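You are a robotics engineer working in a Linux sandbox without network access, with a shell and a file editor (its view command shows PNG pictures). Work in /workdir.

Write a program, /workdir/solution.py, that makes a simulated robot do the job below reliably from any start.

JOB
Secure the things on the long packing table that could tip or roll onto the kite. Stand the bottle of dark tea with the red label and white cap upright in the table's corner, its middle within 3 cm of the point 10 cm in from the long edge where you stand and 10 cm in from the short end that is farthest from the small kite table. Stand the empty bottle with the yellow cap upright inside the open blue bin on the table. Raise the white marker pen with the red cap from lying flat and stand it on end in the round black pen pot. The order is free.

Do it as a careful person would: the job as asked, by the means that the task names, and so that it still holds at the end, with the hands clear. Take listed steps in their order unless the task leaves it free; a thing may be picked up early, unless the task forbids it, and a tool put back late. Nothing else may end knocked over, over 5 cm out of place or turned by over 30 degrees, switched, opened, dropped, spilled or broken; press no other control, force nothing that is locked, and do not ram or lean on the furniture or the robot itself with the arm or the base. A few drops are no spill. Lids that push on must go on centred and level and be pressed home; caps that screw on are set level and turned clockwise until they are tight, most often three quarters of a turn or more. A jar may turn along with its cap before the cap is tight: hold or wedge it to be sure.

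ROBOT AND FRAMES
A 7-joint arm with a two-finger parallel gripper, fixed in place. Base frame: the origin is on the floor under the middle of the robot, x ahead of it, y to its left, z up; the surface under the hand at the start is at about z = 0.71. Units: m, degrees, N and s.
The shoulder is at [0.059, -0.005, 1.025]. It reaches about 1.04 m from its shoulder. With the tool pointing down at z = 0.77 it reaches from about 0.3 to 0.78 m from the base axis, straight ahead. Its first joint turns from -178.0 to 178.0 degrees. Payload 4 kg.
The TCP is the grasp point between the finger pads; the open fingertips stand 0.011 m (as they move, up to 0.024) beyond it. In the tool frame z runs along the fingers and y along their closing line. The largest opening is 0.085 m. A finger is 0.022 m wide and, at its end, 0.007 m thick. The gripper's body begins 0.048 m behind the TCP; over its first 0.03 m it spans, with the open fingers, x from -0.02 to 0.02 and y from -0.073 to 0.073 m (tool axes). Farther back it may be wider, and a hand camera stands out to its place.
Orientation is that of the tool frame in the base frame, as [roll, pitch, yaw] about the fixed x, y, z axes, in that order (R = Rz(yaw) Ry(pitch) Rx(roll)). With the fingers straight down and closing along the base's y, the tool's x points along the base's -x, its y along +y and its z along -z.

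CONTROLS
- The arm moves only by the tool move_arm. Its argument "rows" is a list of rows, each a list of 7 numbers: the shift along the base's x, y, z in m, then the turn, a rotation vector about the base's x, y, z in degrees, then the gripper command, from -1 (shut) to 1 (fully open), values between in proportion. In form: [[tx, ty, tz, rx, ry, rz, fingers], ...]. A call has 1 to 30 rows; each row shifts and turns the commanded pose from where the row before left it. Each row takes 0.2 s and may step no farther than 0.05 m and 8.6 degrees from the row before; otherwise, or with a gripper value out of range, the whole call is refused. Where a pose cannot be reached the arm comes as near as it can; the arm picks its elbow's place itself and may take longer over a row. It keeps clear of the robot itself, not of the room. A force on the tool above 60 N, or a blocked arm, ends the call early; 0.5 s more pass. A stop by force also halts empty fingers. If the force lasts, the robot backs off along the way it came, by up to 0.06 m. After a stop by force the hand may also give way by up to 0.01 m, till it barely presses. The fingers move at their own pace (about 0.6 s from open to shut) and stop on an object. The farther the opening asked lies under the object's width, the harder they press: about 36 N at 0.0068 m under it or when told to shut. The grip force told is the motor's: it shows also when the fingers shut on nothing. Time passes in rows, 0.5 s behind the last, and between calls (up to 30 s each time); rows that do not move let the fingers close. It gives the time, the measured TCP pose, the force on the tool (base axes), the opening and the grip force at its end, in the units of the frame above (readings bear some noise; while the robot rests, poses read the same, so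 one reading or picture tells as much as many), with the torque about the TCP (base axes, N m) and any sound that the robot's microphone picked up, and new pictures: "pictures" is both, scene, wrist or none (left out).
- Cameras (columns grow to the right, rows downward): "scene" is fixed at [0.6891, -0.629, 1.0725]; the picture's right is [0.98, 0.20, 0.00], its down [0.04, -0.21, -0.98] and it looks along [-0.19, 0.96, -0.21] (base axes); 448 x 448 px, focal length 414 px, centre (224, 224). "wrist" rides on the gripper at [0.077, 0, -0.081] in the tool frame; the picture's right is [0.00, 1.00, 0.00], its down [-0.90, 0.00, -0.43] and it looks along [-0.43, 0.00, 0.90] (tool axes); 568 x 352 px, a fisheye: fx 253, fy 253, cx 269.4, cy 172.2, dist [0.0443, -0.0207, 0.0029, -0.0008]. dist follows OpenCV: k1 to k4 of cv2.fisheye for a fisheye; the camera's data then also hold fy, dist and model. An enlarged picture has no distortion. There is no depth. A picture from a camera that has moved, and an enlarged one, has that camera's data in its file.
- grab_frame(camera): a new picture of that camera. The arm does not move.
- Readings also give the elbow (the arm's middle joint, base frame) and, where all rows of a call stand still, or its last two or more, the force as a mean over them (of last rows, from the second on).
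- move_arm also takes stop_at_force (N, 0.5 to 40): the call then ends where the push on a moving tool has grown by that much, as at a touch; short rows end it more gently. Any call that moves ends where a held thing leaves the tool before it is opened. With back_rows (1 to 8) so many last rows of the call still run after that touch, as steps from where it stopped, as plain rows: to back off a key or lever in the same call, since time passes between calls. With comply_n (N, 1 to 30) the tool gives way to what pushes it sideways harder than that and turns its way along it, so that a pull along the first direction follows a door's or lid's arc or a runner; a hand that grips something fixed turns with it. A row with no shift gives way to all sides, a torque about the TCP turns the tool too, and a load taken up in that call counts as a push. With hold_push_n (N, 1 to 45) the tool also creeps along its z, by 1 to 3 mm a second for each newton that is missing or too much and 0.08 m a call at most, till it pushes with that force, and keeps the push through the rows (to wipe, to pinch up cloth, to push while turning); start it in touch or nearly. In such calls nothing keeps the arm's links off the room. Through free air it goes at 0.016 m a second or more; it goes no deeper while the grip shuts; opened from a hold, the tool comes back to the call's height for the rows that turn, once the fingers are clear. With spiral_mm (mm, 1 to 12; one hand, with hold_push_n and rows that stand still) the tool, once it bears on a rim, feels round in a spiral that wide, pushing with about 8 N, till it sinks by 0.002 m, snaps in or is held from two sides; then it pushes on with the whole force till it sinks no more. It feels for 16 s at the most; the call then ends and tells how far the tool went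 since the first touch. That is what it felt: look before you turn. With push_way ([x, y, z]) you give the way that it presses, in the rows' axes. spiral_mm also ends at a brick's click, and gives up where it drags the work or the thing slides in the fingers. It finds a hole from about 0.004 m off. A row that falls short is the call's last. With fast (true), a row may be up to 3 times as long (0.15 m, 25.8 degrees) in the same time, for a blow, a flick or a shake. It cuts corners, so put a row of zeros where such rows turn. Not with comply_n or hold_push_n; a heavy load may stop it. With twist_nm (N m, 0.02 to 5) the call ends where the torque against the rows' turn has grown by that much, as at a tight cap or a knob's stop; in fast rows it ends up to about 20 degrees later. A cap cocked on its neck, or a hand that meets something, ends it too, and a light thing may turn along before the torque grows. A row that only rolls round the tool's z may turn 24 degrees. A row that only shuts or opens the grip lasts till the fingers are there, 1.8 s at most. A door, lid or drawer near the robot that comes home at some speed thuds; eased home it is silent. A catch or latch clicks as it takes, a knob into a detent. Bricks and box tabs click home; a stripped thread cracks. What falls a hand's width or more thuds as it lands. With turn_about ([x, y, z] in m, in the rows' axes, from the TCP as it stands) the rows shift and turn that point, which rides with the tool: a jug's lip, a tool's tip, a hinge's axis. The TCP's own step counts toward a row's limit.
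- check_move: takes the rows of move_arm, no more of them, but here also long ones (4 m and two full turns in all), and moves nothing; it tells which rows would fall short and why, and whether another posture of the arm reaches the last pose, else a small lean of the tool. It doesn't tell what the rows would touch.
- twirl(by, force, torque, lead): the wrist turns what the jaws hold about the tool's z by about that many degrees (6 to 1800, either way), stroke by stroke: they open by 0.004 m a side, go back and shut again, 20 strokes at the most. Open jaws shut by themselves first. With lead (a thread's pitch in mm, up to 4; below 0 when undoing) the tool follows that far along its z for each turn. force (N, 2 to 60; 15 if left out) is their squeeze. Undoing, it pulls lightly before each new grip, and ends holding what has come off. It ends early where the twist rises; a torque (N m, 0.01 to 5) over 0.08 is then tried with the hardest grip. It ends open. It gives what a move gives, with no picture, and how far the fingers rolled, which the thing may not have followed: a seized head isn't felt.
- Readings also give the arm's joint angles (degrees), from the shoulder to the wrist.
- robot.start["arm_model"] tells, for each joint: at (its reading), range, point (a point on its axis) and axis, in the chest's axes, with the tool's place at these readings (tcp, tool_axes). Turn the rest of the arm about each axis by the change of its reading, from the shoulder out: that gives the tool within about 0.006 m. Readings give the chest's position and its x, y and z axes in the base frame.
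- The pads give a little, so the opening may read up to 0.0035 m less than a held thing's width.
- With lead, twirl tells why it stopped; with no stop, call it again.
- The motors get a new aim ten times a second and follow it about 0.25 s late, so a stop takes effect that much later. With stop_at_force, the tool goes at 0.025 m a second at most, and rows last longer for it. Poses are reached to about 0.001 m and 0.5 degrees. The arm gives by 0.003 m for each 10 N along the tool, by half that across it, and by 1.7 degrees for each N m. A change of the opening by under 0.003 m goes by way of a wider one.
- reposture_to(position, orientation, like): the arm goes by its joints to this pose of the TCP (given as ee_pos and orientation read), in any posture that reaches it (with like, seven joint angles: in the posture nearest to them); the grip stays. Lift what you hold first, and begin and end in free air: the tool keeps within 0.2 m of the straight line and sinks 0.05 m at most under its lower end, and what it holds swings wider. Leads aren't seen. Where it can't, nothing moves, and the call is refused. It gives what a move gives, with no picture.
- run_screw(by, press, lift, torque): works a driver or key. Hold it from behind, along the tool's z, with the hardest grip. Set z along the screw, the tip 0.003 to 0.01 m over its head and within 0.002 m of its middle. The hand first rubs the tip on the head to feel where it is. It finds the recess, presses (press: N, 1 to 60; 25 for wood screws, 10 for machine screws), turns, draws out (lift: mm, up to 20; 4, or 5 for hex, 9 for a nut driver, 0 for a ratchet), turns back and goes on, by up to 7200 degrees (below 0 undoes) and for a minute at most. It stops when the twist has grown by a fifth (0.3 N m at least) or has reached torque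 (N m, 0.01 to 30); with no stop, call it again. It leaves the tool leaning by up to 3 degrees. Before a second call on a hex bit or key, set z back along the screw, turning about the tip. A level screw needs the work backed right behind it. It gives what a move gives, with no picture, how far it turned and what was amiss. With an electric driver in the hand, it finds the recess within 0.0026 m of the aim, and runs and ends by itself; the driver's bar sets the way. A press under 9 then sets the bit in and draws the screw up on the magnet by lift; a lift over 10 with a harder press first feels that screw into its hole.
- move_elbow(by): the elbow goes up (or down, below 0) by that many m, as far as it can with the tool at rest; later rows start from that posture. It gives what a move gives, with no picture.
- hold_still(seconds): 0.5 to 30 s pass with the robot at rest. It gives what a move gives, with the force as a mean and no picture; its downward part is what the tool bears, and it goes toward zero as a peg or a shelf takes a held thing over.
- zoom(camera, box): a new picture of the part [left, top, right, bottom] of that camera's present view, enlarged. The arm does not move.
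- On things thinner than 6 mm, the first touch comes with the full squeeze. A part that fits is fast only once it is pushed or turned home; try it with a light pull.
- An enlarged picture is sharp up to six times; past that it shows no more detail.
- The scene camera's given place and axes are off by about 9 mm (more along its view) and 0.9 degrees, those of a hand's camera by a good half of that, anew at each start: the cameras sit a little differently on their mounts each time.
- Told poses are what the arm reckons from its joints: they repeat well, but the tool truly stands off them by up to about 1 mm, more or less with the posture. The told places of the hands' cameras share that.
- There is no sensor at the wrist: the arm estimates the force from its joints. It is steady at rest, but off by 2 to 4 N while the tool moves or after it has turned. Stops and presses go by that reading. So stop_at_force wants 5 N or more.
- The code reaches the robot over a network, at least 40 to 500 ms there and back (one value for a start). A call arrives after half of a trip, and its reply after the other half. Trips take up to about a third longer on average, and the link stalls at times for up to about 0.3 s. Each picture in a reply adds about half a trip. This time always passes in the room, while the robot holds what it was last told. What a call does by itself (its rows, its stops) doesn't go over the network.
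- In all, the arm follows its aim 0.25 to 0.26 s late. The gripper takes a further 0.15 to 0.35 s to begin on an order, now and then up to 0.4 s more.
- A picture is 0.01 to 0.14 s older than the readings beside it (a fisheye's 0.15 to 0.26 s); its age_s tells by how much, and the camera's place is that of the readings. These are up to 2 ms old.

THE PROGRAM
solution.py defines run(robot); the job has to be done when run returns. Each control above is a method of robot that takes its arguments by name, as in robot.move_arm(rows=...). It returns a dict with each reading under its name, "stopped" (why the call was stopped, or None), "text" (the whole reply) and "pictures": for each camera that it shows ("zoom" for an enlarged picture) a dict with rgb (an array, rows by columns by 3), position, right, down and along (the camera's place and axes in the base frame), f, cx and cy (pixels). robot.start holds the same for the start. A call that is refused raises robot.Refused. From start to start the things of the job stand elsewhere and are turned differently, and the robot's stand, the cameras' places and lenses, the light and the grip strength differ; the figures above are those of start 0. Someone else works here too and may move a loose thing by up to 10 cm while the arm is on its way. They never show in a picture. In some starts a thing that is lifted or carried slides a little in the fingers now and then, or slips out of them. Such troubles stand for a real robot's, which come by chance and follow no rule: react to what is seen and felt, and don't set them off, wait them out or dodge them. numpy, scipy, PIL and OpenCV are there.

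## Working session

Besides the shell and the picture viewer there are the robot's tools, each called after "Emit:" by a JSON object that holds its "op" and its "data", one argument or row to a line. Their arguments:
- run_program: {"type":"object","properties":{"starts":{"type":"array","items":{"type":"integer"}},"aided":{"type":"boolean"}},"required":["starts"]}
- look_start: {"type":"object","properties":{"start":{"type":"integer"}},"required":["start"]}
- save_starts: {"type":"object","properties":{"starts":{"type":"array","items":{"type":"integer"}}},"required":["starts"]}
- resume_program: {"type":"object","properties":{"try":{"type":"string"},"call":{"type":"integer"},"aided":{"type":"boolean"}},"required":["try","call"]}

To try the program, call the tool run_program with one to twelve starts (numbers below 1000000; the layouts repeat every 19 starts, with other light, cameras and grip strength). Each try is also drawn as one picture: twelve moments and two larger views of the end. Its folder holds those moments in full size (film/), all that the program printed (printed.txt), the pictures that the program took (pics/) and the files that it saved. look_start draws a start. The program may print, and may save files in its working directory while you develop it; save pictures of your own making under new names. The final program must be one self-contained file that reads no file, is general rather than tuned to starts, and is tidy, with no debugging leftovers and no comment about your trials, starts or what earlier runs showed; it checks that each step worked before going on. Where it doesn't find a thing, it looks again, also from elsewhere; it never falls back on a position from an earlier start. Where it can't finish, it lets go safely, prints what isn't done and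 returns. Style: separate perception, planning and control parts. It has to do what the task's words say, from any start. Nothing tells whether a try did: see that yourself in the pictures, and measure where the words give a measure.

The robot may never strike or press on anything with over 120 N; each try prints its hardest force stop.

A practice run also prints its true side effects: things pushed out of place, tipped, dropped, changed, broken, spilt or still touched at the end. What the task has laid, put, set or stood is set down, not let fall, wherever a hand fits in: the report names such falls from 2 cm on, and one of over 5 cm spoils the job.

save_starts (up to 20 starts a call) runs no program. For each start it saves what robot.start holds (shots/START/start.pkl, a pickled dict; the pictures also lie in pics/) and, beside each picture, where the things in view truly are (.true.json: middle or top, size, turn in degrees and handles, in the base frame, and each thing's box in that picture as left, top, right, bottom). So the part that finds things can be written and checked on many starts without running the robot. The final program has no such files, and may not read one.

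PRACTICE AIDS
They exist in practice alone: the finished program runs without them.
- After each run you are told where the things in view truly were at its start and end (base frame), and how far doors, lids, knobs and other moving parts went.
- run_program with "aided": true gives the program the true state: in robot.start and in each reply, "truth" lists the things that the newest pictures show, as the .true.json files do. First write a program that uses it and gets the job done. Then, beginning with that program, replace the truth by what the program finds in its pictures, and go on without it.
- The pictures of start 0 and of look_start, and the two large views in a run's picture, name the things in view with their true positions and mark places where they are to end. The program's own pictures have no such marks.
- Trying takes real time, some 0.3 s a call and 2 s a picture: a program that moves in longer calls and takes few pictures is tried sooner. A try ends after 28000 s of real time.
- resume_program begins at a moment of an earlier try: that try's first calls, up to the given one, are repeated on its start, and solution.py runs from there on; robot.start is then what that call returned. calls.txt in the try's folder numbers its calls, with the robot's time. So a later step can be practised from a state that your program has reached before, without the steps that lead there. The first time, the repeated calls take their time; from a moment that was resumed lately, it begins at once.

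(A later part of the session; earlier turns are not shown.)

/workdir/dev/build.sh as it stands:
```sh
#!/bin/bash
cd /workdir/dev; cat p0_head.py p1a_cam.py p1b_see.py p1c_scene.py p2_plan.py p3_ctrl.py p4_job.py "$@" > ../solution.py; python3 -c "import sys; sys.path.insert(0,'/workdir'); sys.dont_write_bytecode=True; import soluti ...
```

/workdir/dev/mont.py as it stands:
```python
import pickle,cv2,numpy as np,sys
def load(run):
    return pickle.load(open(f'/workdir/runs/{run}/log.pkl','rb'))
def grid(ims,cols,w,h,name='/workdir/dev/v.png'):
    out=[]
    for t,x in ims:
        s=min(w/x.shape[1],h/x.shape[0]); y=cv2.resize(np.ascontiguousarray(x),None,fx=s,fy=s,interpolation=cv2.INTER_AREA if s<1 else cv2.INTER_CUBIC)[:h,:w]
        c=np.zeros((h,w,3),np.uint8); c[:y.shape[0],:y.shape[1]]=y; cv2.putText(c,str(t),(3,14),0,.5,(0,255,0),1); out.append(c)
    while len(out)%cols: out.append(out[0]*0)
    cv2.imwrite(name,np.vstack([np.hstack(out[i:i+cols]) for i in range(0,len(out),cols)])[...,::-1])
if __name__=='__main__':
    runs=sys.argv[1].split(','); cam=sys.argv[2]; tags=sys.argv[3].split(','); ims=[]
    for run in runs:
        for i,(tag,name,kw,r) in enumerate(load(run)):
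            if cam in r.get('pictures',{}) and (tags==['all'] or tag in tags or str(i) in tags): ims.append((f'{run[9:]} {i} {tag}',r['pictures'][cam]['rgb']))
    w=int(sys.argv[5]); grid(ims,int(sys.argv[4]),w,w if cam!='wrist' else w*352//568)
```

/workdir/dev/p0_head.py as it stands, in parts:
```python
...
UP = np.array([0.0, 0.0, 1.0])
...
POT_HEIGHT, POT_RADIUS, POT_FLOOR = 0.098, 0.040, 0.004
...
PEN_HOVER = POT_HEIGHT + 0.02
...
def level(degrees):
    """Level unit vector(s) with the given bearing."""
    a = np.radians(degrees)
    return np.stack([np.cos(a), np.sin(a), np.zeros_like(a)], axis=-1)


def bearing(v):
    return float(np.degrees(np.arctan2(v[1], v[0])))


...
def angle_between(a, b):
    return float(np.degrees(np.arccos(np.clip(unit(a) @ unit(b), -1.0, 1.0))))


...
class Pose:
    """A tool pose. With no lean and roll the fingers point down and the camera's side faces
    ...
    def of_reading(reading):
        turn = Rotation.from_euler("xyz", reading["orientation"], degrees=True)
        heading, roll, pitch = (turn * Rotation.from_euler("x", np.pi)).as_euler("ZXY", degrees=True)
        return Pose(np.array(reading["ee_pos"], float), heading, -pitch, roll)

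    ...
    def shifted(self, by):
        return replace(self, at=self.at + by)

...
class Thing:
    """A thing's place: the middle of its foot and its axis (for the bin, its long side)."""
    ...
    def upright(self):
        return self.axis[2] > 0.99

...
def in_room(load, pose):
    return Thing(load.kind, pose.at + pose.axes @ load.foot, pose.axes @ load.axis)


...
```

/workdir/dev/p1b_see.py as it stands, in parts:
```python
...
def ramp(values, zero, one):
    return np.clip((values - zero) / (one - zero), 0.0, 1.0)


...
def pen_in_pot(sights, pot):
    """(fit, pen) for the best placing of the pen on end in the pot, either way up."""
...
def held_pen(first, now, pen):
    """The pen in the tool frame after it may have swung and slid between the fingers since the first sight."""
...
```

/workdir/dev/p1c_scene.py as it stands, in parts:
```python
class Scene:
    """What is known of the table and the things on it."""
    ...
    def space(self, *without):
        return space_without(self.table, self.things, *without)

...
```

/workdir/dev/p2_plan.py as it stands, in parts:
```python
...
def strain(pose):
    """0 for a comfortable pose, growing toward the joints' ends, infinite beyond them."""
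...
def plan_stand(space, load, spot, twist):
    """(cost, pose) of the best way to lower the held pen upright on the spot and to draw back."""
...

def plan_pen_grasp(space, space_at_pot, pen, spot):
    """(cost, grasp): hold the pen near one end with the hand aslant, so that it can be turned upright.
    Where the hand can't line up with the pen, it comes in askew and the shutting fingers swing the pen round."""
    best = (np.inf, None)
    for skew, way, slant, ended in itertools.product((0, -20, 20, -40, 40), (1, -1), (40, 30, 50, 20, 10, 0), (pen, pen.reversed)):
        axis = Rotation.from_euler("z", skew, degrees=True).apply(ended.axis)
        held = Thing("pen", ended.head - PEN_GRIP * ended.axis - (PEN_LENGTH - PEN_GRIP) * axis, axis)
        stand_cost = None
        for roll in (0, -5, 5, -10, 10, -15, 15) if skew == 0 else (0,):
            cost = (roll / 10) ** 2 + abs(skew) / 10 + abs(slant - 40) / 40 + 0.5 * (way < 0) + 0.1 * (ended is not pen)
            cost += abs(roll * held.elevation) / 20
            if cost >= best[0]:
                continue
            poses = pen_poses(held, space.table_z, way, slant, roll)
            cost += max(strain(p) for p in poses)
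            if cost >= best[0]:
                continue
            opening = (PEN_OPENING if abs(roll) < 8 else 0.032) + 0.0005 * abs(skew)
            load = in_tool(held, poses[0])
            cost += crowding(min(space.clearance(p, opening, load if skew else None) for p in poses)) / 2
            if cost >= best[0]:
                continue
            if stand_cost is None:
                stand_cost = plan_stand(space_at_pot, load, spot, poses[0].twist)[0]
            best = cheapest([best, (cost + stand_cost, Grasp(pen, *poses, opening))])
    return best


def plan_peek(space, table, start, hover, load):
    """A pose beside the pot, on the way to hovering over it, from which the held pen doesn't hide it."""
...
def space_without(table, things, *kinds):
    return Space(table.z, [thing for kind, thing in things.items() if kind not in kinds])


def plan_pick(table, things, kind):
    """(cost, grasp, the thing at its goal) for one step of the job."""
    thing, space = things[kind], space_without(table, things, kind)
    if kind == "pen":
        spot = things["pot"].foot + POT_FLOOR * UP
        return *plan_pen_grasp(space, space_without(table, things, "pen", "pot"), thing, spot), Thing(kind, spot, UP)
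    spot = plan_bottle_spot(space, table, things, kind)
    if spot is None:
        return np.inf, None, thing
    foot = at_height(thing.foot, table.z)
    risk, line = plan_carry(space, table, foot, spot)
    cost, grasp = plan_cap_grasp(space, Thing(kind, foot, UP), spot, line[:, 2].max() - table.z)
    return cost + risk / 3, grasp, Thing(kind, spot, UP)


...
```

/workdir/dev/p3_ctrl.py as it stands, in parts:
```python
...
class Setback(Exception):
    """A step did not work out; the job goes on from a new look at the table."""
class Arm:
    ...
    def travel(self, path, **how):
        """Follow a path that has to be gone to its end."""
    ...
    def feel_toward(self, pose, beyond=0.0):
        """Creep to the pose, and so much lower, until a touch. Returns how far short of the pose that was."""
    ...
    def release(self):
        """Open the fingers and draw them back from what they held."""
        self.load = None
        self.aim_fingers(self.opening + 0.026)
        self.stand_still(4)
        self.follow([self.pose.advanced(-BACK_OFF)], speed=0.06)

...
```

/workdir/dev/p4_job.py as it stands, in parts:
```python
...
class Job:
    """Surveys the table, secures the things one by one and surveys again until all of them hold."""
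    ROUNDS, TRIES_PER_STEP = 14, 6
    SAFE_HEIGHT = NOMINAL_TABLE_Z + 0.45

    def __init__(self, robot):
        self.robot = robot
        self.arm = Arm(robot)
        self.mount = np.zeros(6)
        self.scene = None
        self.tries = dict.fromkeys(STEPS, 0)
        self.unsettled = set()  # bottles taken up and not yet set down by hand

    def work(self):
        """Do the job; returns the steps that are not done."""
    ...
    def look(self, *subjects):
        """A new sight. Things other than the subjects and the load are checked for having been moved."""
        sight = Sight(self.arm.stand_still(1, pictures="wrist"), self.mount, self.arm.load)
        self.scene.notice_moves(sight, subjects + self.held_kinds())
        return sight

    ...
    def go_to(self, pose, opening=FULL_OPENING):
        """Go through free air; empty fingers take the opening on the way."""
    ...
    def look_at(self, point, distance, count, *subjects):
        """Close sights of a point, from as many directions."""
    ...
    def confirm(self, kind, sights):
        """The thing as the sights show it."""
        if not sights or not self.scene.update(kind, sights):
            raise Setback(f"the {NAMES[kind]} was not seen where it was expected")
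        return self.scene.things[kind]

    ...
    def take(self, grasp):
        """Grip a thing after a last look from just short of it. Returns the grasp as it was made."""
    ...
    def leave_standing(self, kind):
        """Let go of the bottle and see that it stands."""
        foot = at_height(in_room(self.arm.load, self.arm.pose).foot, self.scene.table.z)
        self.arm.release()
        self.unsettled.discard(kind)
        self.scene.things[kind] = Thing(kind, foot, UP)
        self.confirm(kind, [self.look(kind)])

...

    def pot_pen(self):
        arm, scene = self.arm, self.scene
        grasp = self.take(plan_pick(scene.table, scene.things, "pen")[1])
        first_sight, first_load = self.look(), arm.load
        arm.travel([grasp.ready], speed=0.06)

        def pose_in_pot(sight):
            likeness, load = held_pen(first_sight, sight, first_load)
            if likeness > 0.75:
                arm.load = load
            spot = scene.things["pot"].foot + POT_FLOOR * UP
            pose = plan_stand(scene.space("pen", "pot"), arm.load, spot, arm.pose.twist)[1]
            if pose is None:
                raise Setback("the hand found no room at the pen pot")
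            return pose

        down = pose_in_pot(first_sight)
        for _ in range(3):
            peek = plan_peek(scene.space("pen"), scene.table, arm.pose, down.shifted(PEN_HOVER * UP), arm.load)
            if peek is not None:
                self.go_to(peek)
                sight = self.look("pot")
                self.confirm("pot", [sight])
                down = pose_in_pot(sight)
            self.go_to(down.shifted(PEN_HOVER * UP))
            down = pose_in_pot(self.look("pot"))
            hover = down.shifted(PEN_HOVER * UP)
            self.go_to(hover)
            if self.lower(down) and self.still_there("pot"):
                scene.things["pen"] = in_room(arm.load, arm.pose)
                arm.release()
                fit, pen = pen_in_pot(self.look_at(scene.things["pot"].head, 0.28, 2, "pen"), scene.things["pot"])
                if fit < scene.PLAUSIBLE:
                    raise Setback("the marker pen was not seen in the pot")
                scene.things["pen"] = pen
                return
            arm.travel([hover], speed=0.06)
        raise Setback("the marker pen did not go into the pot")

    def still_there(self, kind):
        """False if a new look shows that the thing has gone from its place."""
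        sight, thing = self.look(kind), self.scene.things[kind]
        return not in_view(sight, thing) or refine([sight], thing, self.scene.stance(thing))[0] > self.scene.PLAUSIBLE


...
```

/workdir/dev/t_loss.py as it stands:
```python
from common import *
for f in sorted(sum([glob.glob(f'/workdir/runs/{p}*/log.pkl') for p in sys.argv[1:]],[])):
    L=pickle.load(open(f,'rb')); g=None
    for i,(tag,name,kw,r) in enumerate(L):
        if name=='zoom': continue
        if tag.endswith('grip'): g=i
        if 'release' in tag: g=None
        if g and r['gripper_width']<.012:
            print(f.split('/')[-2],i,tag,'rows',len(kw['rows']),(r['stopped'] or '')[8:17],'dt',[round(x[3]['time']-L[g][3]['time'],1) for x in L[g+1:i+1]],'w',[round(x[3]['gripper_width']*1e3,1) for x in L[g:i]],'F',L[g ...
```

View /workdir/dev/v.png

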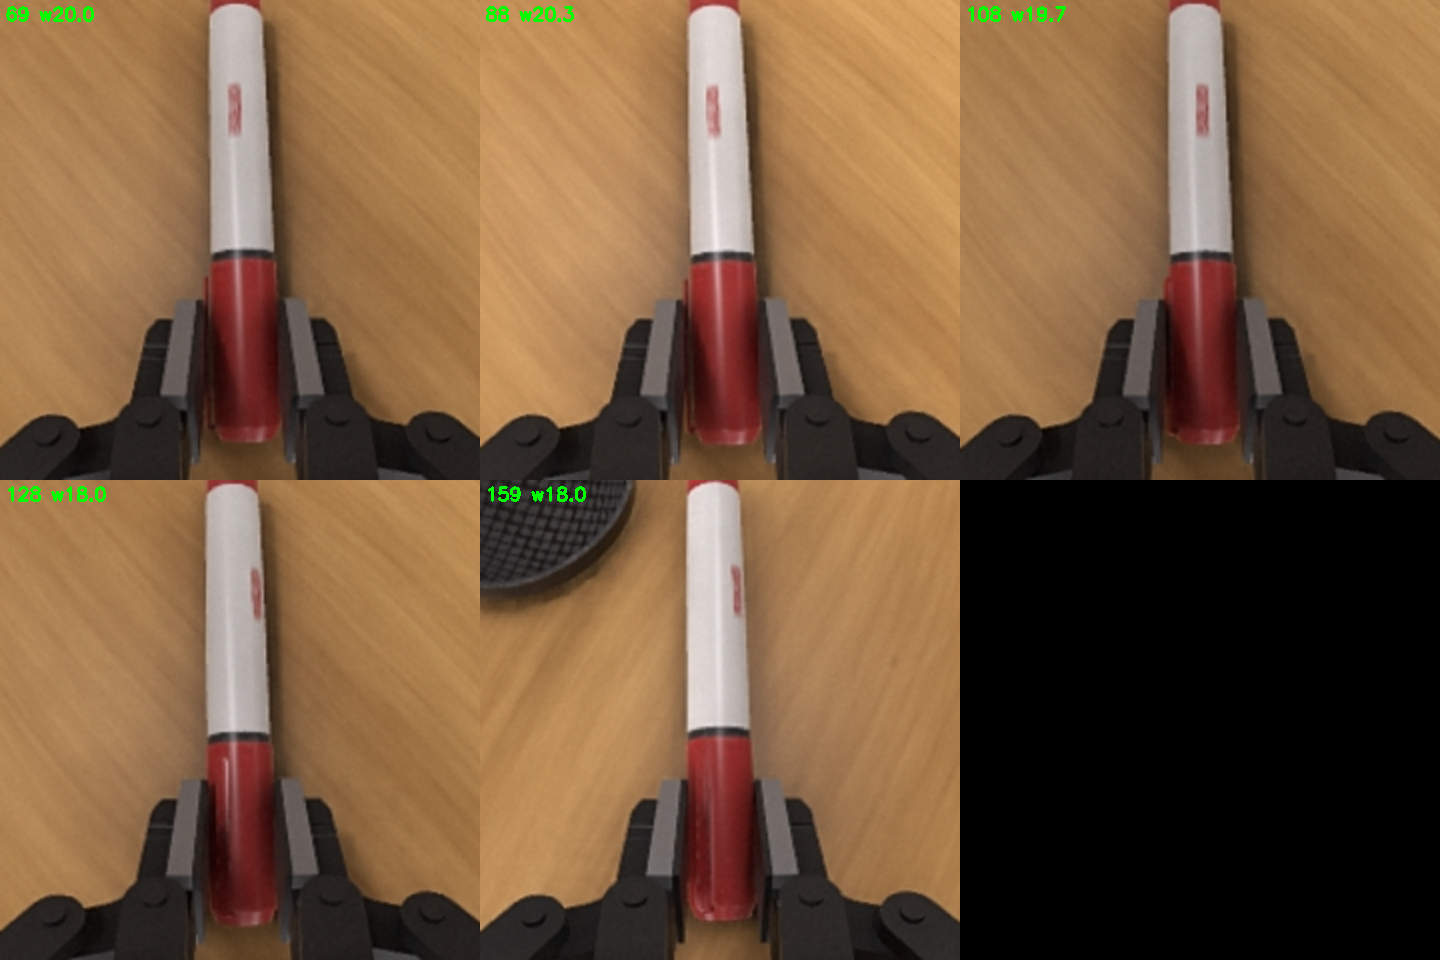

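```bash
cd /workdir/dev && python3 - <<'E'
from common import *
rows=[]
for f in sorted(glob.glob('/workdir/runs/00[4-8]*/log.pkl')):
    L=pickle.load(open(f,'rb'))
    for i,(tag,name,kw,r) in enumerate(L):
        if name=='move_arm' and kw['rows'][-1][-1]==-1 and L[i-1][1]=='move_arm' and L[i-1][2]['rows'][-1][-1]!=-1 and .01<r['gripper_width']<.023:
            j=i
            while j<len(L) and (L[j][1]!='move_arm' or (L[j][2]['rows'][-1][-1]==-1 and L[j][3]['gripper_width']>.012)): j+=1
            lost=j<len(L) and L[j][3]['gripper_width']<.012
            P=Pose.of_reading(r)
            rows.append((round(r['gripper_width']*1e3,1),f.split('/')[-2],r['grip_force'],round(P.lean),round(P.roll),round(P.at[2],4),('LOST %.0fs'%(L[j][3]['time']-r['time'])) if lost else ''))
for x in sorted(rows): print(*x)
E
```

```text
16.6 008_start31 37.9 40 0 0.7385 LOST 6s
16.6 008_start31 38.1 40 0 0.7378 LOST 19s
16.7 006_start34 34.8 10 0 0.7372 
16.7 007_start34 34.8 10 0 0.7371 
16.7 007_start37 23.2 40 5 0.7385 
16.7 008_start22 33.4 40 0 0.7373 
16.7 008_start28 32.0 40 0 0.7368 
16.7 008_start28 32.6 40 0 0.7361 LOST 3s
16.7 008_start28 33.5 40 0 0.7369 LOST 6s
16.8 004_start0 35.6 40 -5 0.7391 
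16.8 004_start0 35.7 40 0 0.7377 
16.8 004_start0 36.0 40 0 0.7372 
16.8 005_start10 34.9 40 0 0.7369 LOST 7s
16.8 005_start12 43.6 40 0 0.7364 
16.8 005_start3 29.4 40 0 0.7373 
16.8 005_start4 32.5 40 0 0.7379 
16.8 005_start5 43.0 40 5 0.7391 LOST 9s
16.8 005_start6 30.5 40 0 0.7376 
16.8 005_start9 36.3 40 0 0.7368 
16.8 007_start35 25.8 20 0 0.7379 
16.8 008_start24 21.4 40 5 0.7388 
16.8 008_start25 40.8 40 0 0.7378 
16.8 008_start26 28.1 40 0 0.7367 
16.8 008_start29 26.2 30 0 0.7388 
16.9 008_start23 20.9 40 0 0.7373 
17.9 005_start11 44.8 20 5 0.7397 
18.0 005_start10 34.8 40 -5 0.7404 
18.0 008_start21 23.5 40 0 0.7369 
18.0 008_start21 23.9 40 0 0.737 LOST 32s
18.1 006_start19 34.4 30 5 0.7395 
19.7 008_start21 24.3 40 0 0.7374 LOST 3s
20.0 005_start11 44.6 40 0 0.7362 LOST 11s
20.0 007_start19 34.7 20 -5 0.74 
20.1 004_start2 43.6 40 0 0.7366 
20.1 005_start7 28.8 40 0 0.7368 
20.2 005_start13 23.4 10 0 0.7374 
20.3 008_start21 23.6 40 0 0.7379 LOST 4s
20.3 008_start21 24.0 40 0 0.7374 LOST 4s
20.3 008_start27 26.0 20 5 0.74 LOST 18s
20.4 004_start1 33.5 10 10 0.7409 
20.4 005_start14 44.3 20 10 0.7414 
20.4 005_start8 21.5 20 5 0.7394 
20.4 006_start19 35.0 30 5 0.7398 LOST 3s
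20.4 007_start36 38.4 20 0 0.7379 
20.4 008_start32 22.5 10 0 0.7373 
20.5 007_start20 21.5 20 15 0.7424 
20.5 008_start30 37.1 40 0 0.7368 
```

```bash
cd /workdir/dev && cp -r /workdir/dev /workdir/dev_bak_008 && python3 - <<'E'
import re
def sub(f,a,b):
    s=open(f).read(); assert s.count(a)==1,(f,a,s.count(a)); open(f,'w').write(s.replace(a,b))
sub('p2_plan.py','''def plan_pen_grasp(space, space_at_pot, pen, spot):
    """(cost, grasp): hold the pen near one end with the hand aslant, so that it can be turned upright.
    Where the hand can't line up with the pen, it comes in askew and the shutting fingers swing the pen round."""
''','''def plan_pen_grasp(space, space_at_pot, pen, spot, failed):
    """(cost, grasp): hold the pen near one end with the hand aslant, so that it can be turned upright.
    Where the hand can't line up with the pen, it comes in askew and the shutting fingers swing the pen round.
    Grasps unlike the failed ones are preferred."""
''')
sub('p2_plan.py','''            cost += max(strain(p) for p in poses)
            if cost >= best[0]:
                continue
            opening =''','''            cost += max(strain(p) for p in poses)
            cost += sum(0.6 * ramp(angle_between(pen.axis @ poses[0].axes, g.thing.axis @ g.pose.axes), 25, 0) for g in failed)
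            if cost >= best[0]:
                continue
            opening =''')
sub('p2_plan.py','def plan_pick(table, things, kind):','def plan_pick(table, things, kind, failed=()):')
sub('p2_plan.py','''        return *plan_pen_grasp(space, space_without(table, things, "pen", "pot"), thing, spot), Thing(kind, spot, UP)
''','''        cost, grasp = plan_pen_grasp(space, space_without(table, things, "pen", "pot"), thing, spot, failed)
        return cost, grasp, Thing(kind, spot, UP)
''')
s=open('p4_job.py').read()
a=s.index('    def pot_pen(self):'); b=s.index('    def still_there')
s=s[:a]+'''    def pot_pen(self):
        arm, scene = self.arm, self.scene
        grasp = self.take(plan_pick(scene.table, scene.things, "pen", self.failed_grasps)[1])
        as_taken = (self.look(), arm.load)
        try:
            arm.travel([grasp.ready], speed=0.06)
        except Setback:
            self.failed_grasps.append(grasp)
            raise
        for _ in range(3):
            down = self.hover_over_pot(as_taken)
            hover = arm.pose
            if arm.feel_toward(down, beyond=0.008) < 0.02 and self.still_there("pot"):
                self.leave_in_pot()
                return
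            arm.travel([hover], speed=0.06)
        raise Setback("the marker pen did not go into the pot")

    def hover_over_pot(self, as_taken):
        """Bring the pen upright over the pot, with a look at the pot on the way. Returns the pose to go down to."""
        arm, scene = self.arm, self.scene
        down = self.pose_in_pot()
        peek = plan_peek(scene.space("pen"), scene.table, arm.pose, down.shifted(PEN_HOVER * UP), arm.load)
        if peek is not None:
            self.go_to(peek)
            self.confirm("pot", [self.check_held_pen(*as_taken)])
            down = self.pose_in_pot()
        self.go_to(down.shifted(PEN_HOVER * UP))
        self.check_held_pen(*as_taken)
        down = self.pose_in_pot()
        self.go_to(down.shifted(PEN_HOVER * UP))
        return down

    def check_held_pen(self, first_sight, first_load):
        """A new sight, from which the pen's seat in the fingers is taken anew."""
        sight = self.look("pot")
        likeness, load = held_pen(first_sight, sight, first_load)
        if likeness > 0.75:
            self.arm.load = load
        return sight

    def pose_in_pot(self):
        spot = self.scene.things["pot"].foot + POT_FLOOR * UP
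        pose = plan_stand(self.scene.space("pen", "pot"), self.arm.load, spot, self.arm.pose.twist)[1]
        if pose is None:
            raise Setback("the hand found no room at the pen pot")
        return pose

    def leave_in_pot(self):
        """Let go of the pen and see that it stands in the pot."""
        things = self.scene.things
        things["pen"] = in_room(self.arm.load, self.arm.pose)
        self.arm.release()
        fit, pen = pen_in_pot(self.look_at(things["pot"].head, 0.28, 2, "pen"), things["pot"])
        if fit < Scene.PLAUSIBLE:
            raise Setback("the marker pen was not seen in the pot")
        things["pen"] = pen

'''+s[b:]
s=s.replace("ROUNDS, TRIES_PER_STEP = 14, 6","ROUNDS, TRIES_PER_STEP = 40, 12")
s=s.replace("""        self.unsettled = set()  # bottles taken up and not yet set down by hand
""","""        self.unsettled = set()   # bottles taken up and not yet set down by hand
        self.failed_grasps = []  # grasps that did not lift the pen
""")
open('p4_job.py','w').write(s)
E
cat > x_sab.py <<'E'

# dev only: provoke mishaps to exercise the recovery code
_S={'n':0}
def _layout(robot):
    return int(round(robot.start['pictures']['wrist']['f']*1000))
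def SABOTAGE(s,tag,name,kw):
    mode=MODE
    last=next(r for _,n,_,r in s.log[::-1] if n!='zoom')
    if name!='move_arm' or _S['n']>=TIMES or last['gripper_width']>0.036 or kw['rows'][-1][-1]!=-1: return kw
    import sys
    fr=sys._getframe(); kind=None
    while fr:
        if fr.f_code.co_name=='secure': kind=fr.f_locals['kind']
        fr=fr.f_back
    rng=np.random.default_rng(_layout(s)+SEED+_S['n'])
    rows=np.array(kw['rows']); level_move=np.linalg.norm(rows[:,:2].sum(axis=0))>0.03
    hit=False
    if mode=='empty_carry': hit=kind=='empty' and tag=='move_bottle.travel' and level_move and last['ee_pos'][2]+rows[:,2].sum()>1.05; cut=int(len(rows)*rng.uniform(.35,.9))
    if mode=='empty_lower': hit=kind=='empty' and tag.startswith('move_bottle.lower'); cut=2
    if mode=='tea_carry': hit=kind=='tea' and tag=='move_bottle.travel' and level_move; cut=int(len(rows)*rng.uniform(.2,.6))
    if mode=='pen_carry': hit=kind=='pen' and 'go_to' in tag and level_move and rng.random()<.6; cut=int(len(rows)*rng.uniform(.3,.9))
    if not hit: return kw
    _S['n']+=1
    rows=[list(r) for r in kw['rows'][:cut+3]]
    for r in rows[cut:]: r[6]=0.2
    print('   SABOTAGE',mode,cut,len(kw['rows']))
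    s._r.move_arm(rows=rows); s.log.append(('sab','move_arm',dict(rows=rows),last))
    return dict(rows=[[0.0]*6+[-1.0]]*4)
E
echo "MODE,TIMES,SEED='empty_carry',1,0" > x_mode.py; ./build.sh x_log.py x_sab.py x_mode.py; timeout 500 python3 t_mc.py 2>&1 | tail -4 | cut -c1-200
```

```text
ok 3.13.1
15  tea 0.6 empty 2.5 pen 2.6 t-11l10r0o0.042>t-103 z0.97 gap0.031 5.5s
16  empty 2.0 pen 1.9 t5l20r0o0.042>t103 tea 0.1 z0.95 gap0.030 5.6s
17  tea 0.1 empty 1.8 pen 0.8 t110l20r0o0.042>t134 z0.97 gap0.030 6.2s
18  tea 0.8 empty 2.3 pen 0.4 t-92l40r5o0.042>t-88 z0.95 gap0.032 5.0s
```

Emit:
{"op": "run_program", "data": {
  "starts": [0,1,2,3,4,6,7,8],
  "aided": true
}}

```text
start 0: the program ran to its end; ended at 229 s after 100 calls; force stops 0; side effects: none; picture: runs/009_start0/film.png
truly, at the start (base frame, m): empty bottle middle [0.479, 0.263, 0.823], turned 132.0 degrees; packing table front top [0.643, 0.135, 0.71], turned -45.0 degrees; empty bottle middle [0.474, 0.392, 0.823], turned 153.0 degrees; marker pen middle [0.497, 0.524, 0.719], turned 138.0 degrees; pen pot middle [0.259, 0.514, 0.759], turned 162.0 degrees; lid middle [0.479, 0.263, 0.932], turned 132.0 degrees; lid middle [0.474, 0.392, 0.932], turned 153.0 degrees; bin marked CLIPS middle [0.704, 0.136, 0.772], turned 179.0 degrees
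truly, at the end (base frame, m): empty bottle middle [0.16, 0.573, 0.823], turned -179.0 degrees; packing table front top [0.643, 0.135, 0.71], turned -45.0 degrees; empty bottle middle [0.706, 0.131, 0.827], turned 119.0 degrees; marker pen middle [0.26, 0.514, 0.781], turned 154.0 degrees; pen pot middle [0.259, 0.514, 0.759], turned 162.0 degrees; lid middle [0.16, 0.573, 0.932], turned -179.0 degrees
Looking again, since the empty bottle is no longer between the fingers.
Both bottles and the pen stand in their places.

start 1: the program ran to its end; ended at 262 s after 98 calls; force stops 0; side effects: none; picture: runs/009_start1/film.png
truly, at the start (base frame, m): empty bottle middle [0.483, 0.404, 0.823], turned -54.0 degrees; packing table front top [0.714, 0.135, 0.71], turned -45.0 degrees; empty bottle middle [0.601, 0.147, 0.823], turned 112.0 degrees; marker pen middle [0.688, 0.442, 0.719], turned 123.0 degrees; pen pot middle [0.31, 0.489, 0.759], turned -123.0 degrees; lid middle [0.601, 0.147, 0.932], turned 112.0 degrees; lid middle [0.483, 0.404, 0.932], turned -54.0 degrees
truly, at the end (base frame, m): empty bottle middle [0.234, 0.572, 0.823], turned -24.0 degrees; packing table front top [0.714, 0.135, 0.71], turned -45.0 degrees; empty bottle middle [0.818, 0.218, 0.827], turned 112.0 degrees; parts bin top [0.816, 0.22, 0.714], turned -133.0 degrees; marker pen middle [0.311, 0.491, 0.781], turned -175.0 degrees; pen pot middle [0.31, 0.489, 0.759], turned -123.0 degrees; lid middle [0.234, 0.572, 0.932], turned -24.0 degrees
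Looking again, since the marker pen is no longer between the fingers.
Both bottles and the pen stand in their places.

start 2: the program ran to its end; ended at 243 s after 83 calls; force stops 0; side effects: none; picture: runs/009_start2/film.png
truly, at the start (base frame, m): empty bottle middle [0.221, 0.366, 0.823], turned -114.0 degrees; packing table front top [0.643, 0.064, 0.71], turned -45.0 degrees; empty bottle middle [0.414, 0.179, 0.823], turned -75.0 degrees; parts bin top [0.776, -0.027, 0.714], turned -143.0 degrees; marker pen middle [0.503, 0.395, 0.719], turned -87.0 degrees; pen pot middle [0.319, 0.313, 0.759], turned -158.0 degrees; lid middle [0.414, 0.179, 0.932], turned -75.0 degrees; lid middle [0.221, 0.366, 0.932], turned -114.0 degrees
truly, at the end (base frame, m): empty bottle middle [0.164, 0.5, 0.823], turned -102.0 degrees; packing table front top [0.643, 0.064, 0.71], turned -45.0 degrees; empty bottle middle [0.777, -0.03, 0.827], turned -104.0 degrees; parts bin top [0.776, -0.027, 0.714], turned -143.0 degrees; marker pen middle [0.32, 0.312, 0.781], turned -8.0 degrees; pen pot middle [0.32, 0.313, 0.759], turned -158.0 degrees; lid middle [0.164, 0.5, 0.932], turned -102.0 degrees
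Both bottles and the pen stand in their places.

start 3: the program ran to its end; ended at 299 s after 116 calls; force stops 0; side effects: none; picture: runs/009_start3/film.png
truly, at the start (base frame, m): empty bottle middle [0.308, 0.554, 0.823], turned 67.0 degrees; packing table front top [0.643, 0.134, 0.71], turned -45.0 degrees; empty bottle middle [0.532, 0.322, 0.823], turned 116.0 degrees; parts bin top [0.704, 0.149, 0.714], turned -44.0 degrees; marker pen middle [0.641, 0.432, 0.719], turned -37.0 degrees; pen pot middle [0.238, 0.405, 0.759], turned -59.0 degrees; lid middle [0.532, 0.322, 0.932], turned 116.0 degrees
truly, at the end (base frame, m): empty bottle middle [0.163, 0.571, 0.823], turned 81.0 degrees; packing table front top [0.643, 0.134, 0.71], turned -45.0 degrees; empty bottle middle [0.705, 0.149, 0.827], turned 24.0 degrees; marker pen middle [0.24, 0.406, 0.781], turned 153.0 degrees; pen pot middle [0.238, 0.405, 0.759], turned -59.0 degrees; lid middle [0.163, 0.571, 0.932], turned 81.0 degrees
Looking again, since the empty bottle is no longer between the fingers.
Both bottles and the pen stand in their places.

start 4: the program ran to its end; ended at 195 s after 81 calls; force stops 0; side effects: none; picture: runs/009_start4/film.png
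truly, at the start (base frame, m): empty bottle middle [0.293, 0.387, 0.823], turned 117.0 degrees; packing table front top [0.679, 0.099, 0.71], turned -45.0 degrees; empty bottle middle [0.513, 0.237, 0.823], turned -25.0 degrees; marker pen middle [0.566, 0.446, 0.719], turned 67.0 degrees; pen pot middle [0.346, 0.552, 0.759], turned 138.0 degrees; lid middle [0.293, 0.387, 0.932], turned 117.0 degrees; lid middle [0.513, 0.237, 0.932], turned -25.0 degrees
truly, at the end (base frame, m): empty bottle middle [0.194, 0.535, 0.823], turned 134.0 degrees; packing table front top [0.679, 0.099, 0.71], turned -45.0 degrees; empty bottle middle [0.718, 0.075, 0.827], turned -46.0 degrees; marker pen middle [0.345, 0.554, 0.781], turned -17.0 degrees; pen pot middle [0.346, 0.552, 0.759], turned 138.0 degrees; lid middle [0.194, 0.535, 0.932], turned 134.0 degrees
Both bottles and the pen stand in their places.

start 6: the program ran to its end; ended at 294 s after 130 calls; force stops 0; side effects: none; picture: runs/009_start6/film.png
truly, at the start (base frame, m): empty bottle middle [0.299, 0.344, 0.823], turned 112.0 degrees; empty bottle middle [0.431, 0.227, 0.823], turned 45.0 degrees; parts bin top [0.737, 0.081, 0.714], turned -49.0 degrees; marker pen middle [0.612, 0.323, 0.719], turned -10.0 degrees; pen pot middle [0.324, 0.513, 0.759], turned -33.0 degrees; lid middle [0.431, 0.227, 0.932], turned 45.0 degrees; lid middle [0.299, 0.344, 0.932], turned 112.0 degrees; bin marked CLIPS middle [0.737, 0.081, 0.772], turned -49.0 degrees
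truly, at the end (base frame, m): empty bottle middle [0.165, 0.498, 0.823], turned 127.0 degrees; packing table front top [0.643, 0.064, 0.71], turned -45.0 degrees; empty bottle middle [0.74, 0.083, 0.827], turned 21.0 degrees; marker pen middle [0.328, 0.512, 0.781], turned -122.0 degrees; pen pot middle [0.324, 0.513, 0.759], turned -33.0 degrees; lid middle [0.165, 0.498, 0.932], turned 127.0 degrees
Looking again, since the empty bottle is no longer between the fingers.
Looking again, since the marker pen was not seen where it was expected.
Both bottles and the pen stand in their places.

start 7: the program ran to its end; ended at 380 s after 139 calls; force stops 0; side effects: none; picture: runs/009_start7/film.png
truly, at the start (base frame, m): empty bottle middle [0.288, 0.344, 0.823], turned 28.0 degrees; packing table front top [0.643, 0.064, 0.71], turned -45.0 degrees; empty bottle middle [0.502, 0.193, 0.823], turned 43.0 degrees; marker pen middle [0.523, 0.388, 0.719], turned 125.0 degrees; pen pot middle [0.247, 0.589, 0.759], turned -96.0 degrees; lid middle [0.288, 0.344, 0.932], turned 28.0 degrees
truly, at the end (base frame, m): empty bottle middle [0.162, 0.502, 0.823], turned 51.0 degrees; packing table front top [0.643, 0.064, 0.71], turned -45.0 degrees; empty bottle middle [0.752, -0.052, 0.827], turned 15.0 degrees; marker pen middle [0.245, 0.59, 0.781], turned 29.0 degrees; pen pot middle [0.247, 0.589, 0.759], turned -96.0 degrees; lid middle [0.162, 0.502, 0.932], turned 51.0 degrees
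Looking again, since the empty bottle is no longer between the fingers.
Looking again, since the marker pen is no longer between the fingers.
Looking again, since the marker pen is no longer between the fingers.
Both bottles and the pen stand in their places.

start 8: the program ran to its end; ended at 290 s after 118 calls; force stops 0; side effects: none; picture: runs/009_start8/film.png
truly, at the start (base frame, m): empty bottle middle [0.478, 0.296, 0.823], turned -173.0 degrees; packing table front top [0.679, 0.099, 0.71], turned -45.0 degrees; empty bottle middle [0.481, 0.46, 0.823], turned 47.0 degrees; parts bin top [0.64, 0.142, 0.714], turned 119.0 degrees; marker pen middle [0.631, 0.425, 0.719], turned 123.0 degrees; pen pot middle [0.285, 0.408, 0.759], turned 68.0 degrees; lid middle [0.478, 0.296, 0.932], turned -173.0 degrees; bin marked CLIPS middle [0.64, 0.142, 0.772], turned 119.0 degrees
truly, at the end (base frame, m): empty bottle middle [0.197, 0.537, 0.823], turned -132.0 degrees; packing table front top [0.679, 0.099, 0.71], turned -45.0 degrees; empty bottle middle [0.624, 0.132, 0.827], turned 8.0 degrees; marker pen middle [0.288, 0.409, 0.781], turned 131.0 degrees; pen pot middle [0.285, 0.408, 0.759], turned 68.0 degrees; lid middle [0.197, 0.537, 0.932], turned -132.0 degrees
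Looking again, since the empty bottle is no longer between the fingers.
Both bottles and the pen stand in their places.
```

```bash
cd /workdir/runs; for s in 0 3 6 7 8; do echo == $s; grep -A16 SABOTAGE 009_start$s/out.txt | grep -E "SABOT|empty|feel_t|righting" | cut -c1-150; done; echo; grep -B6 -A8 "was not seen" 009_start6/out.txt | cut -c1-150; cd ../dev; python3 t_loss.py 009 | cut -c1-220
```

```text
== 0
   SABOTAGE empty_carry 11 23
Looking again, since the empty bottle is no longer between the fingers.
51 t115 survey>find empty (0.840 empty@[0.557, 0.168, 0.825])
51 t115 next_step>plan_order (empty pen)
55 t130 update>refine standing (0.986 empty@[0.558, 0.168, 0.825])
55 t130 inspect>confirm empty empty@[0.558, 0.168, 0.825]
55 t130 move_bottle>plan_pick empty (1.741 GP[0.556, 0.167, 0.94]/t0l15r0 empty@[0.704, 0.133, 0.829])
57 t134 update>refine standing (0.997 empty@[0.557, 0.168, 0.825])
57 t134 take>confirm empty empty@[0.557, 0.168, 0.825]
58 t138 take>feel_toward 0.001
   [call 64 move_bottle.lower.feel_toward t 150.1 stopped in row 11: the force on the tool chan  [0.7033, 0.1328, 0.9431] 0.0307 [-0.3, -2.2, 0.1] ]
== 3
   SABOTAGE empty_carry 8 17
Looking again, since the empty bottle is no longer between the fingers.
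49 t119 survey>find empty (0.690 empty@[0.409, 0.285, 0.747]/b174e-0)
55 t139 update>refine leaning (0.792 empty@[0.41, 0.284, 0.743]/b173e2)
55 t139 update>find empty (0.794 empty@[0.41, 0.284, 0.745]/b173e2)
55 t139 inspect>confirm empty empty@[0.41, 0.284, 0.743]/b173e2
55 t139 right_bottle>plan_righting (GP[0.304, 0.296, 0.754]/t123l2r0 [0.5414, 0.2805, 0.712] -90)
59 t158 take>feel_toward 0.001
   [call 63 right_bottle.lower.feel_toward t 170.3 stopped in row 5: the force on the tool chang  [0.5398, 0.2725, 0.9324] 0.0308 [0.1, -0.1, 1.3] ]
63 t170 lower>feel_toward -0.002
66 t176 update>refine standing (0.873 empty@[0.541, 0.276, 0.824])
== 6
   SABOTAGE empty_carry 11 22
Looking again, since the empty bottle is no longer between the fingers.
64 t135 survey>find empty (0.804 empty@[0.632, 0.188, 0.824])
64 t135 next_step>plan_order (empty pen)
68 t149 update>refine standing (0.997 empty@[0.632, 0.187, 0.824])
68 t149 inspect>confirm empty empty@[0.632, 0.187, 0.824]
68 t149 move_bottle>plan_pick empty (1.796 GP[0.63, 0.187, 0.94]/t0l15r0 empty@[0.74, 0.084, 0.828])
70 t153 update>refine standing (0.999 empty@[0.632, 0.188, 0.824])
70 t153 take>confirm empty empty@[0.632, 0.188, 0.824]
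71 t157 take>feel_toward 0.001
   [call 78 move_bottle.lower.feel_toward t 173.7 stopped in row 15: the force on the tool chan  [0.7381, 0.0833, 0.9436] 0.0309 [0.4, 0.3, -0.3] ]
== 7
   SABOTAGE empty_carry 6 13
Looking again, since the empty bottle is no longer between the fingers.
34 t92 survey>find empty (0.821 empty@[0.61, 0.105, 0.825])
34 t92 next_step>plan_order (empty pen tea)
38 t110 update>refine standing (0.995 empty@[0.611, 0.105, 0.825])
38 t110 inspect>confirm empty empty@[0.611, 0.105, 0.825]
38 t110 move_bottle>plan_pick empty (2.083 GP[0.608, 0.104, 0.94]/t0l20r0 empty@[0.751, -0.052, 0.829])
40 t114 update>refine standing (0.996 empty@[0.61, 0.105, 0.825])
40 t114 take>confirm empty empty@[0.61, 0.105, 0.825]
41 t118 take>feel_toward 0.001
   [call 48 move_bottle.lower.feel_toward t 136.4 stopped in row 14: the force on the tool chan  [0.749, -0.0511, 0.9443] 0.0307 [0.2, -0.1, 0.1] ]
== 8
   SABOTAGE empty_carry 7 14
Looking again, since the empty bottle is no longer between the fingers.
53 t126 survey>find empty (0.836 empty@[0.525, 0.333, 0.744]/b119e1)
59 t144 update>refine lying (0.859 empty@[0.526, 0.333, 0.744]/b119e1)
59 t144 inspect>confirm empty empty@[0.526, 0.333, 0.744]/b119e1
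59 t144 right_bottle>plan_righting (GP[0.47, 0.431, 0.752]/t-107l39r0 [0.5719, 0.2506, 0.712] 0)
62 t154 take>feel_toward 0.001
   [call 65 right_bottle.lower.feel_toward t 164.3 stopped in row 5: the force on the tool chang  [0.5758, 0.2454, 0.9384] 0.0308 [1.3, 0.7, 0.1] ]
65 t164 lower>feel_toward -0.001
68 t170 update>refine standing (0.788 empty@[0.576, 0.249, 0.824])

83 t184 inspect>confirm pot pot@[0.325, 0.513, 0.759]
85 t188 update>refine lying (0.896 pen@[0.611, 0.325, 0.719]/b-11e0)
85 t188 inspect>confirm pen pen@[0.611, 0.325, 0.719]/b-11e0
85 t188 pot_pen>plan_pick pen (0.430 GP[0.558, 0.335, 0.737]/t-45l40r0 pen@[0.325, 0.513, 0.781])
87 t192 update>refine lying (0.000 pen@[0.604, 0.339, 0.719]/b-14e0)
87 t192 update>find pen (0.225 pen@[0.791, 0.441, 0.719]/b-138e0)
Looking again, since the marker pen was not seen where it was expected.
97 t216 survey>find bin (0.811 bin@[0.738, 0.084, 0.772]/b41e0)
97 t216 survey>find pot (0.452 pot@[0.326, 0.514, 0.759])
97 t216 survey>find tea (0.708 tea@[0.165, 0.499, 0.824])
97 t216 survey>find empty (0.740 empty@[0.742, 0.081, 0.824])
97 t216 survey>find pen (0.715 pen@[0.569, 0.394, 0.719]/b-0e0)
97 t216 next_step>plan_order (pen)
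99 t226 update>refine standing (0.722 pot@[0.325, 0.513, 0.759])
99 t226 update>find pot (0.721 pot@[0.325, 0.513, 0.759])
009_start0 41 move_bottle.travel rows 4  dt [1.5, 2.3, 2.3, 7.9] w [30.7, 30.7, 30.7, 30.7] F 36.3 z 1.0638 lean 15 15 None
009_start1 55 pot_pen.hover_over_pot.go_to.travel rows 14 in row 12 dt [1.1, 3.4, 6.5] w [20.4, 20.4, 20.4] F 32.9 z 0.9059 lean 20 -9 None
009_start3 39 move_bottle.travel rows 4  dt [1.7, 2.7, 2.7, 8.0] w [30.8, 30.8, 30.8, 30.8] F 28.8 z 1.0951 lean 15 15 None
009_start6 54 move_bottle.travel rows 4  dt [1.6, 2.3, 2.3, 7.8] w [30.9, 30.9, 30.9, 30.9] F 28.5 z 1.0843 lean 15 15 None
009_start7 25 move_bottle.travel rows 4  dt [1.8, 2.8, 2.8, 8.3] w [30.7, 30.7, 30.7, 30.7] F 27.7 z 1.0013 lean 20 20 None
009_start7 61 pot_pen.travel rows 6  dt [1.1, 3.3] w [20.5, 20.5] F 29.0 z 0.7828 lean 40 40 None
009_start7 82 pot_pen.hover_over_pot.go_to.travel rows 17 in row 15 dt [1.0, 3.2, 7.0] w [16.7, 16.7, 16.7] F 29.1 z 0.9218 lean 40 -8 None
009_start8 43 move_bottle.travel rows 4  dt [1.8, 2.7, 5.7, 6.6, 6.6, 11.7] w [30.8, 30.8, 30.8, 30.8, 30.8, 30.8] F 20.8 z 1.0953 lean 10 10 thud, thud
```

```bash
cd /workdir/dev && cat > /workdir/solution.py <<'E'
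import numpy as np, pickle
def run(robot):
    out=[]
    for i in range(9):
        r=robot.move_arm(rows=[[0,0,0.0025 if i else 0,0,0,0,-1]]*2,pictures='wrist')
        out.append((r['ee_pos'][2],r['gripper_width'],r['pictures']['wrist']['rgb']))
        print(r['ee_pos'][2],r['gripper_width'],end='; ')
    for i in range(3):
        r=robot.hold_still(seconds=4); print(r['gripper_width'],end='; ')
    pickle.dump(out,open('o.pkl','wb'))
E
sed -n 58,63p /workdir/runs/009_start7/calls.txt | cut -c1-100
```

```text
58 162.8 s move_arm
59 164.9 s move_arm
60 166.0 s move_arm
61 168.2 s move_arm
62 169.2 s move_arm
63 175.2 s move_arm
```

Emit:
{"op": "resume_program", "data": {
  "try": "009_start7",
  "call": 60,
  "aided": true
}}

```text
start 7: the program ran to its end; ended at 192 s after 12 calls; force stops 0; side effects: none; picture: runs/010_start7/film.png
truly, at the start (base frame, m): empty bottle middle [0.288, 0.344, 0.823], turned 28.0 degrees; packing table front top [0.643, 0.064, 0.71], turned -45.0 degrees; empty bottle middle [0.502, 0.193, 0.823], turned 43.0 degrees; marker pen middle [0.523, 0.388, 0.719], turned 125.0 degrees; pen pot middle [0.247, 0.589, 0.759], turned -96.0 degrees; lid middle [0.288, 0.344, 0.932], turned 28.0 degrees
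truly, at the end (base frame, m): empty bottle middle [0.288, 0.344, 0.823], turned 28.0 degrees; packing table front top [0.643, 0.064, 0.71], turned -45.0 degrees; empty bottle middle [0.752, -0.052, 0.827], turned 15.0 degrees; marker pen middle [0.523, 0.388, 0.719], turned 124.0 degrees; pen pot middle [0.247, 0.589, 0.759], turned -96.0 degrees; lid middle [0.288, 0.344, 0.932], turned 28.0 degrees; kite sleeve middle [0.65, 0.792, 0.712], its own corners [[0.363, 0.542, 0.71], [0.4, 0.505, 0.71], [0.923, 1.029, 0.713], [0.886, 1.065, 0.713]], 100% lying open; kite sleeve middle [0.594, 0.866, 0.712], its own corners [[0.307, 0.615, 0.71], [0.343, 0.579, 0.71], [0.866, 1.102, 0.713], [0.83, 1.139, 0.713]], 100% lying open
0.7376 0.0205; 0.7422 0.0205; 0.7474 0.0205; 0.7522 0.0205; 0.757 0.0087; 0.7571 0.0; 0.7617 0.0; 0.7668 0.0; 0.7718 0.0; 0.0; 0.0; 0.0;
```

```bash
cd /workdir/dev && python3 - <<'E'
from common import *
o=pickle.load(open('/workdir/runs/010_start7/o.pkl','rb'))
montage([(f'{z} {w}',np.asarray(im)[40:310,200:340]) for z,w,im in o[:6]],6,220,424)
E
```

```text
(no output)
```

View /workdir/dev/v.png

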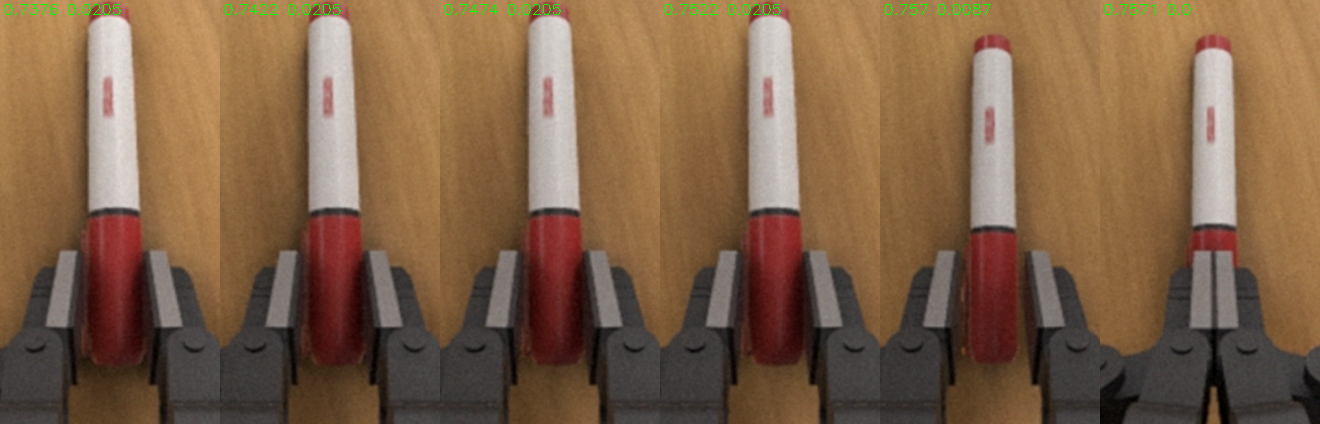

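```bash
cd /workdir/dev && python3 - <<'E'
s=open('x_sab.py').read()
s=s.replace("""    if not hit: return kw
""","""    if mode=='empty_lean' and kind=='empty' and tag.startswith('move_bottle.leave_standing.release'):
        _S['n']+=1; P=Pose.of_reading(last); d=level(P.heading+rng.choice([90.,-90.])+rng.uniform(-40,40))
        print('   SABOTAGE lean',bearing(d))
        s._r.move_arm(rows=[[0]*6+[0.1]]*4+[[*(0.012*d),0,0,0,0.1]]*6+[[0,0,0.03,0,0,0,0.1]]*3); s.log.append(('sab','move_arm',kw,last))
        return dict(rows=[[0.0]*6+[0.1]]*4)
    if not hit: return kw
""").replace("or kw['rows'][-1][-1]!=-1: return kw","or (kw['rows'][-1][-1]!=-1 and 'lean' not in mode): return kw")
s=s.replace("mode=='empty_lean' and kind=='empty'","mode.endswith('_lean') and kind==mode[:-5]")
open('x_sab.py','w').write(s)
E
echo "MODE,TIMES,SEED='empty_lean',1,0" > x_mode.py; ./build.sh x_log.py x_sab.py x_mode.py
```

```text
ok 3.13.1
```

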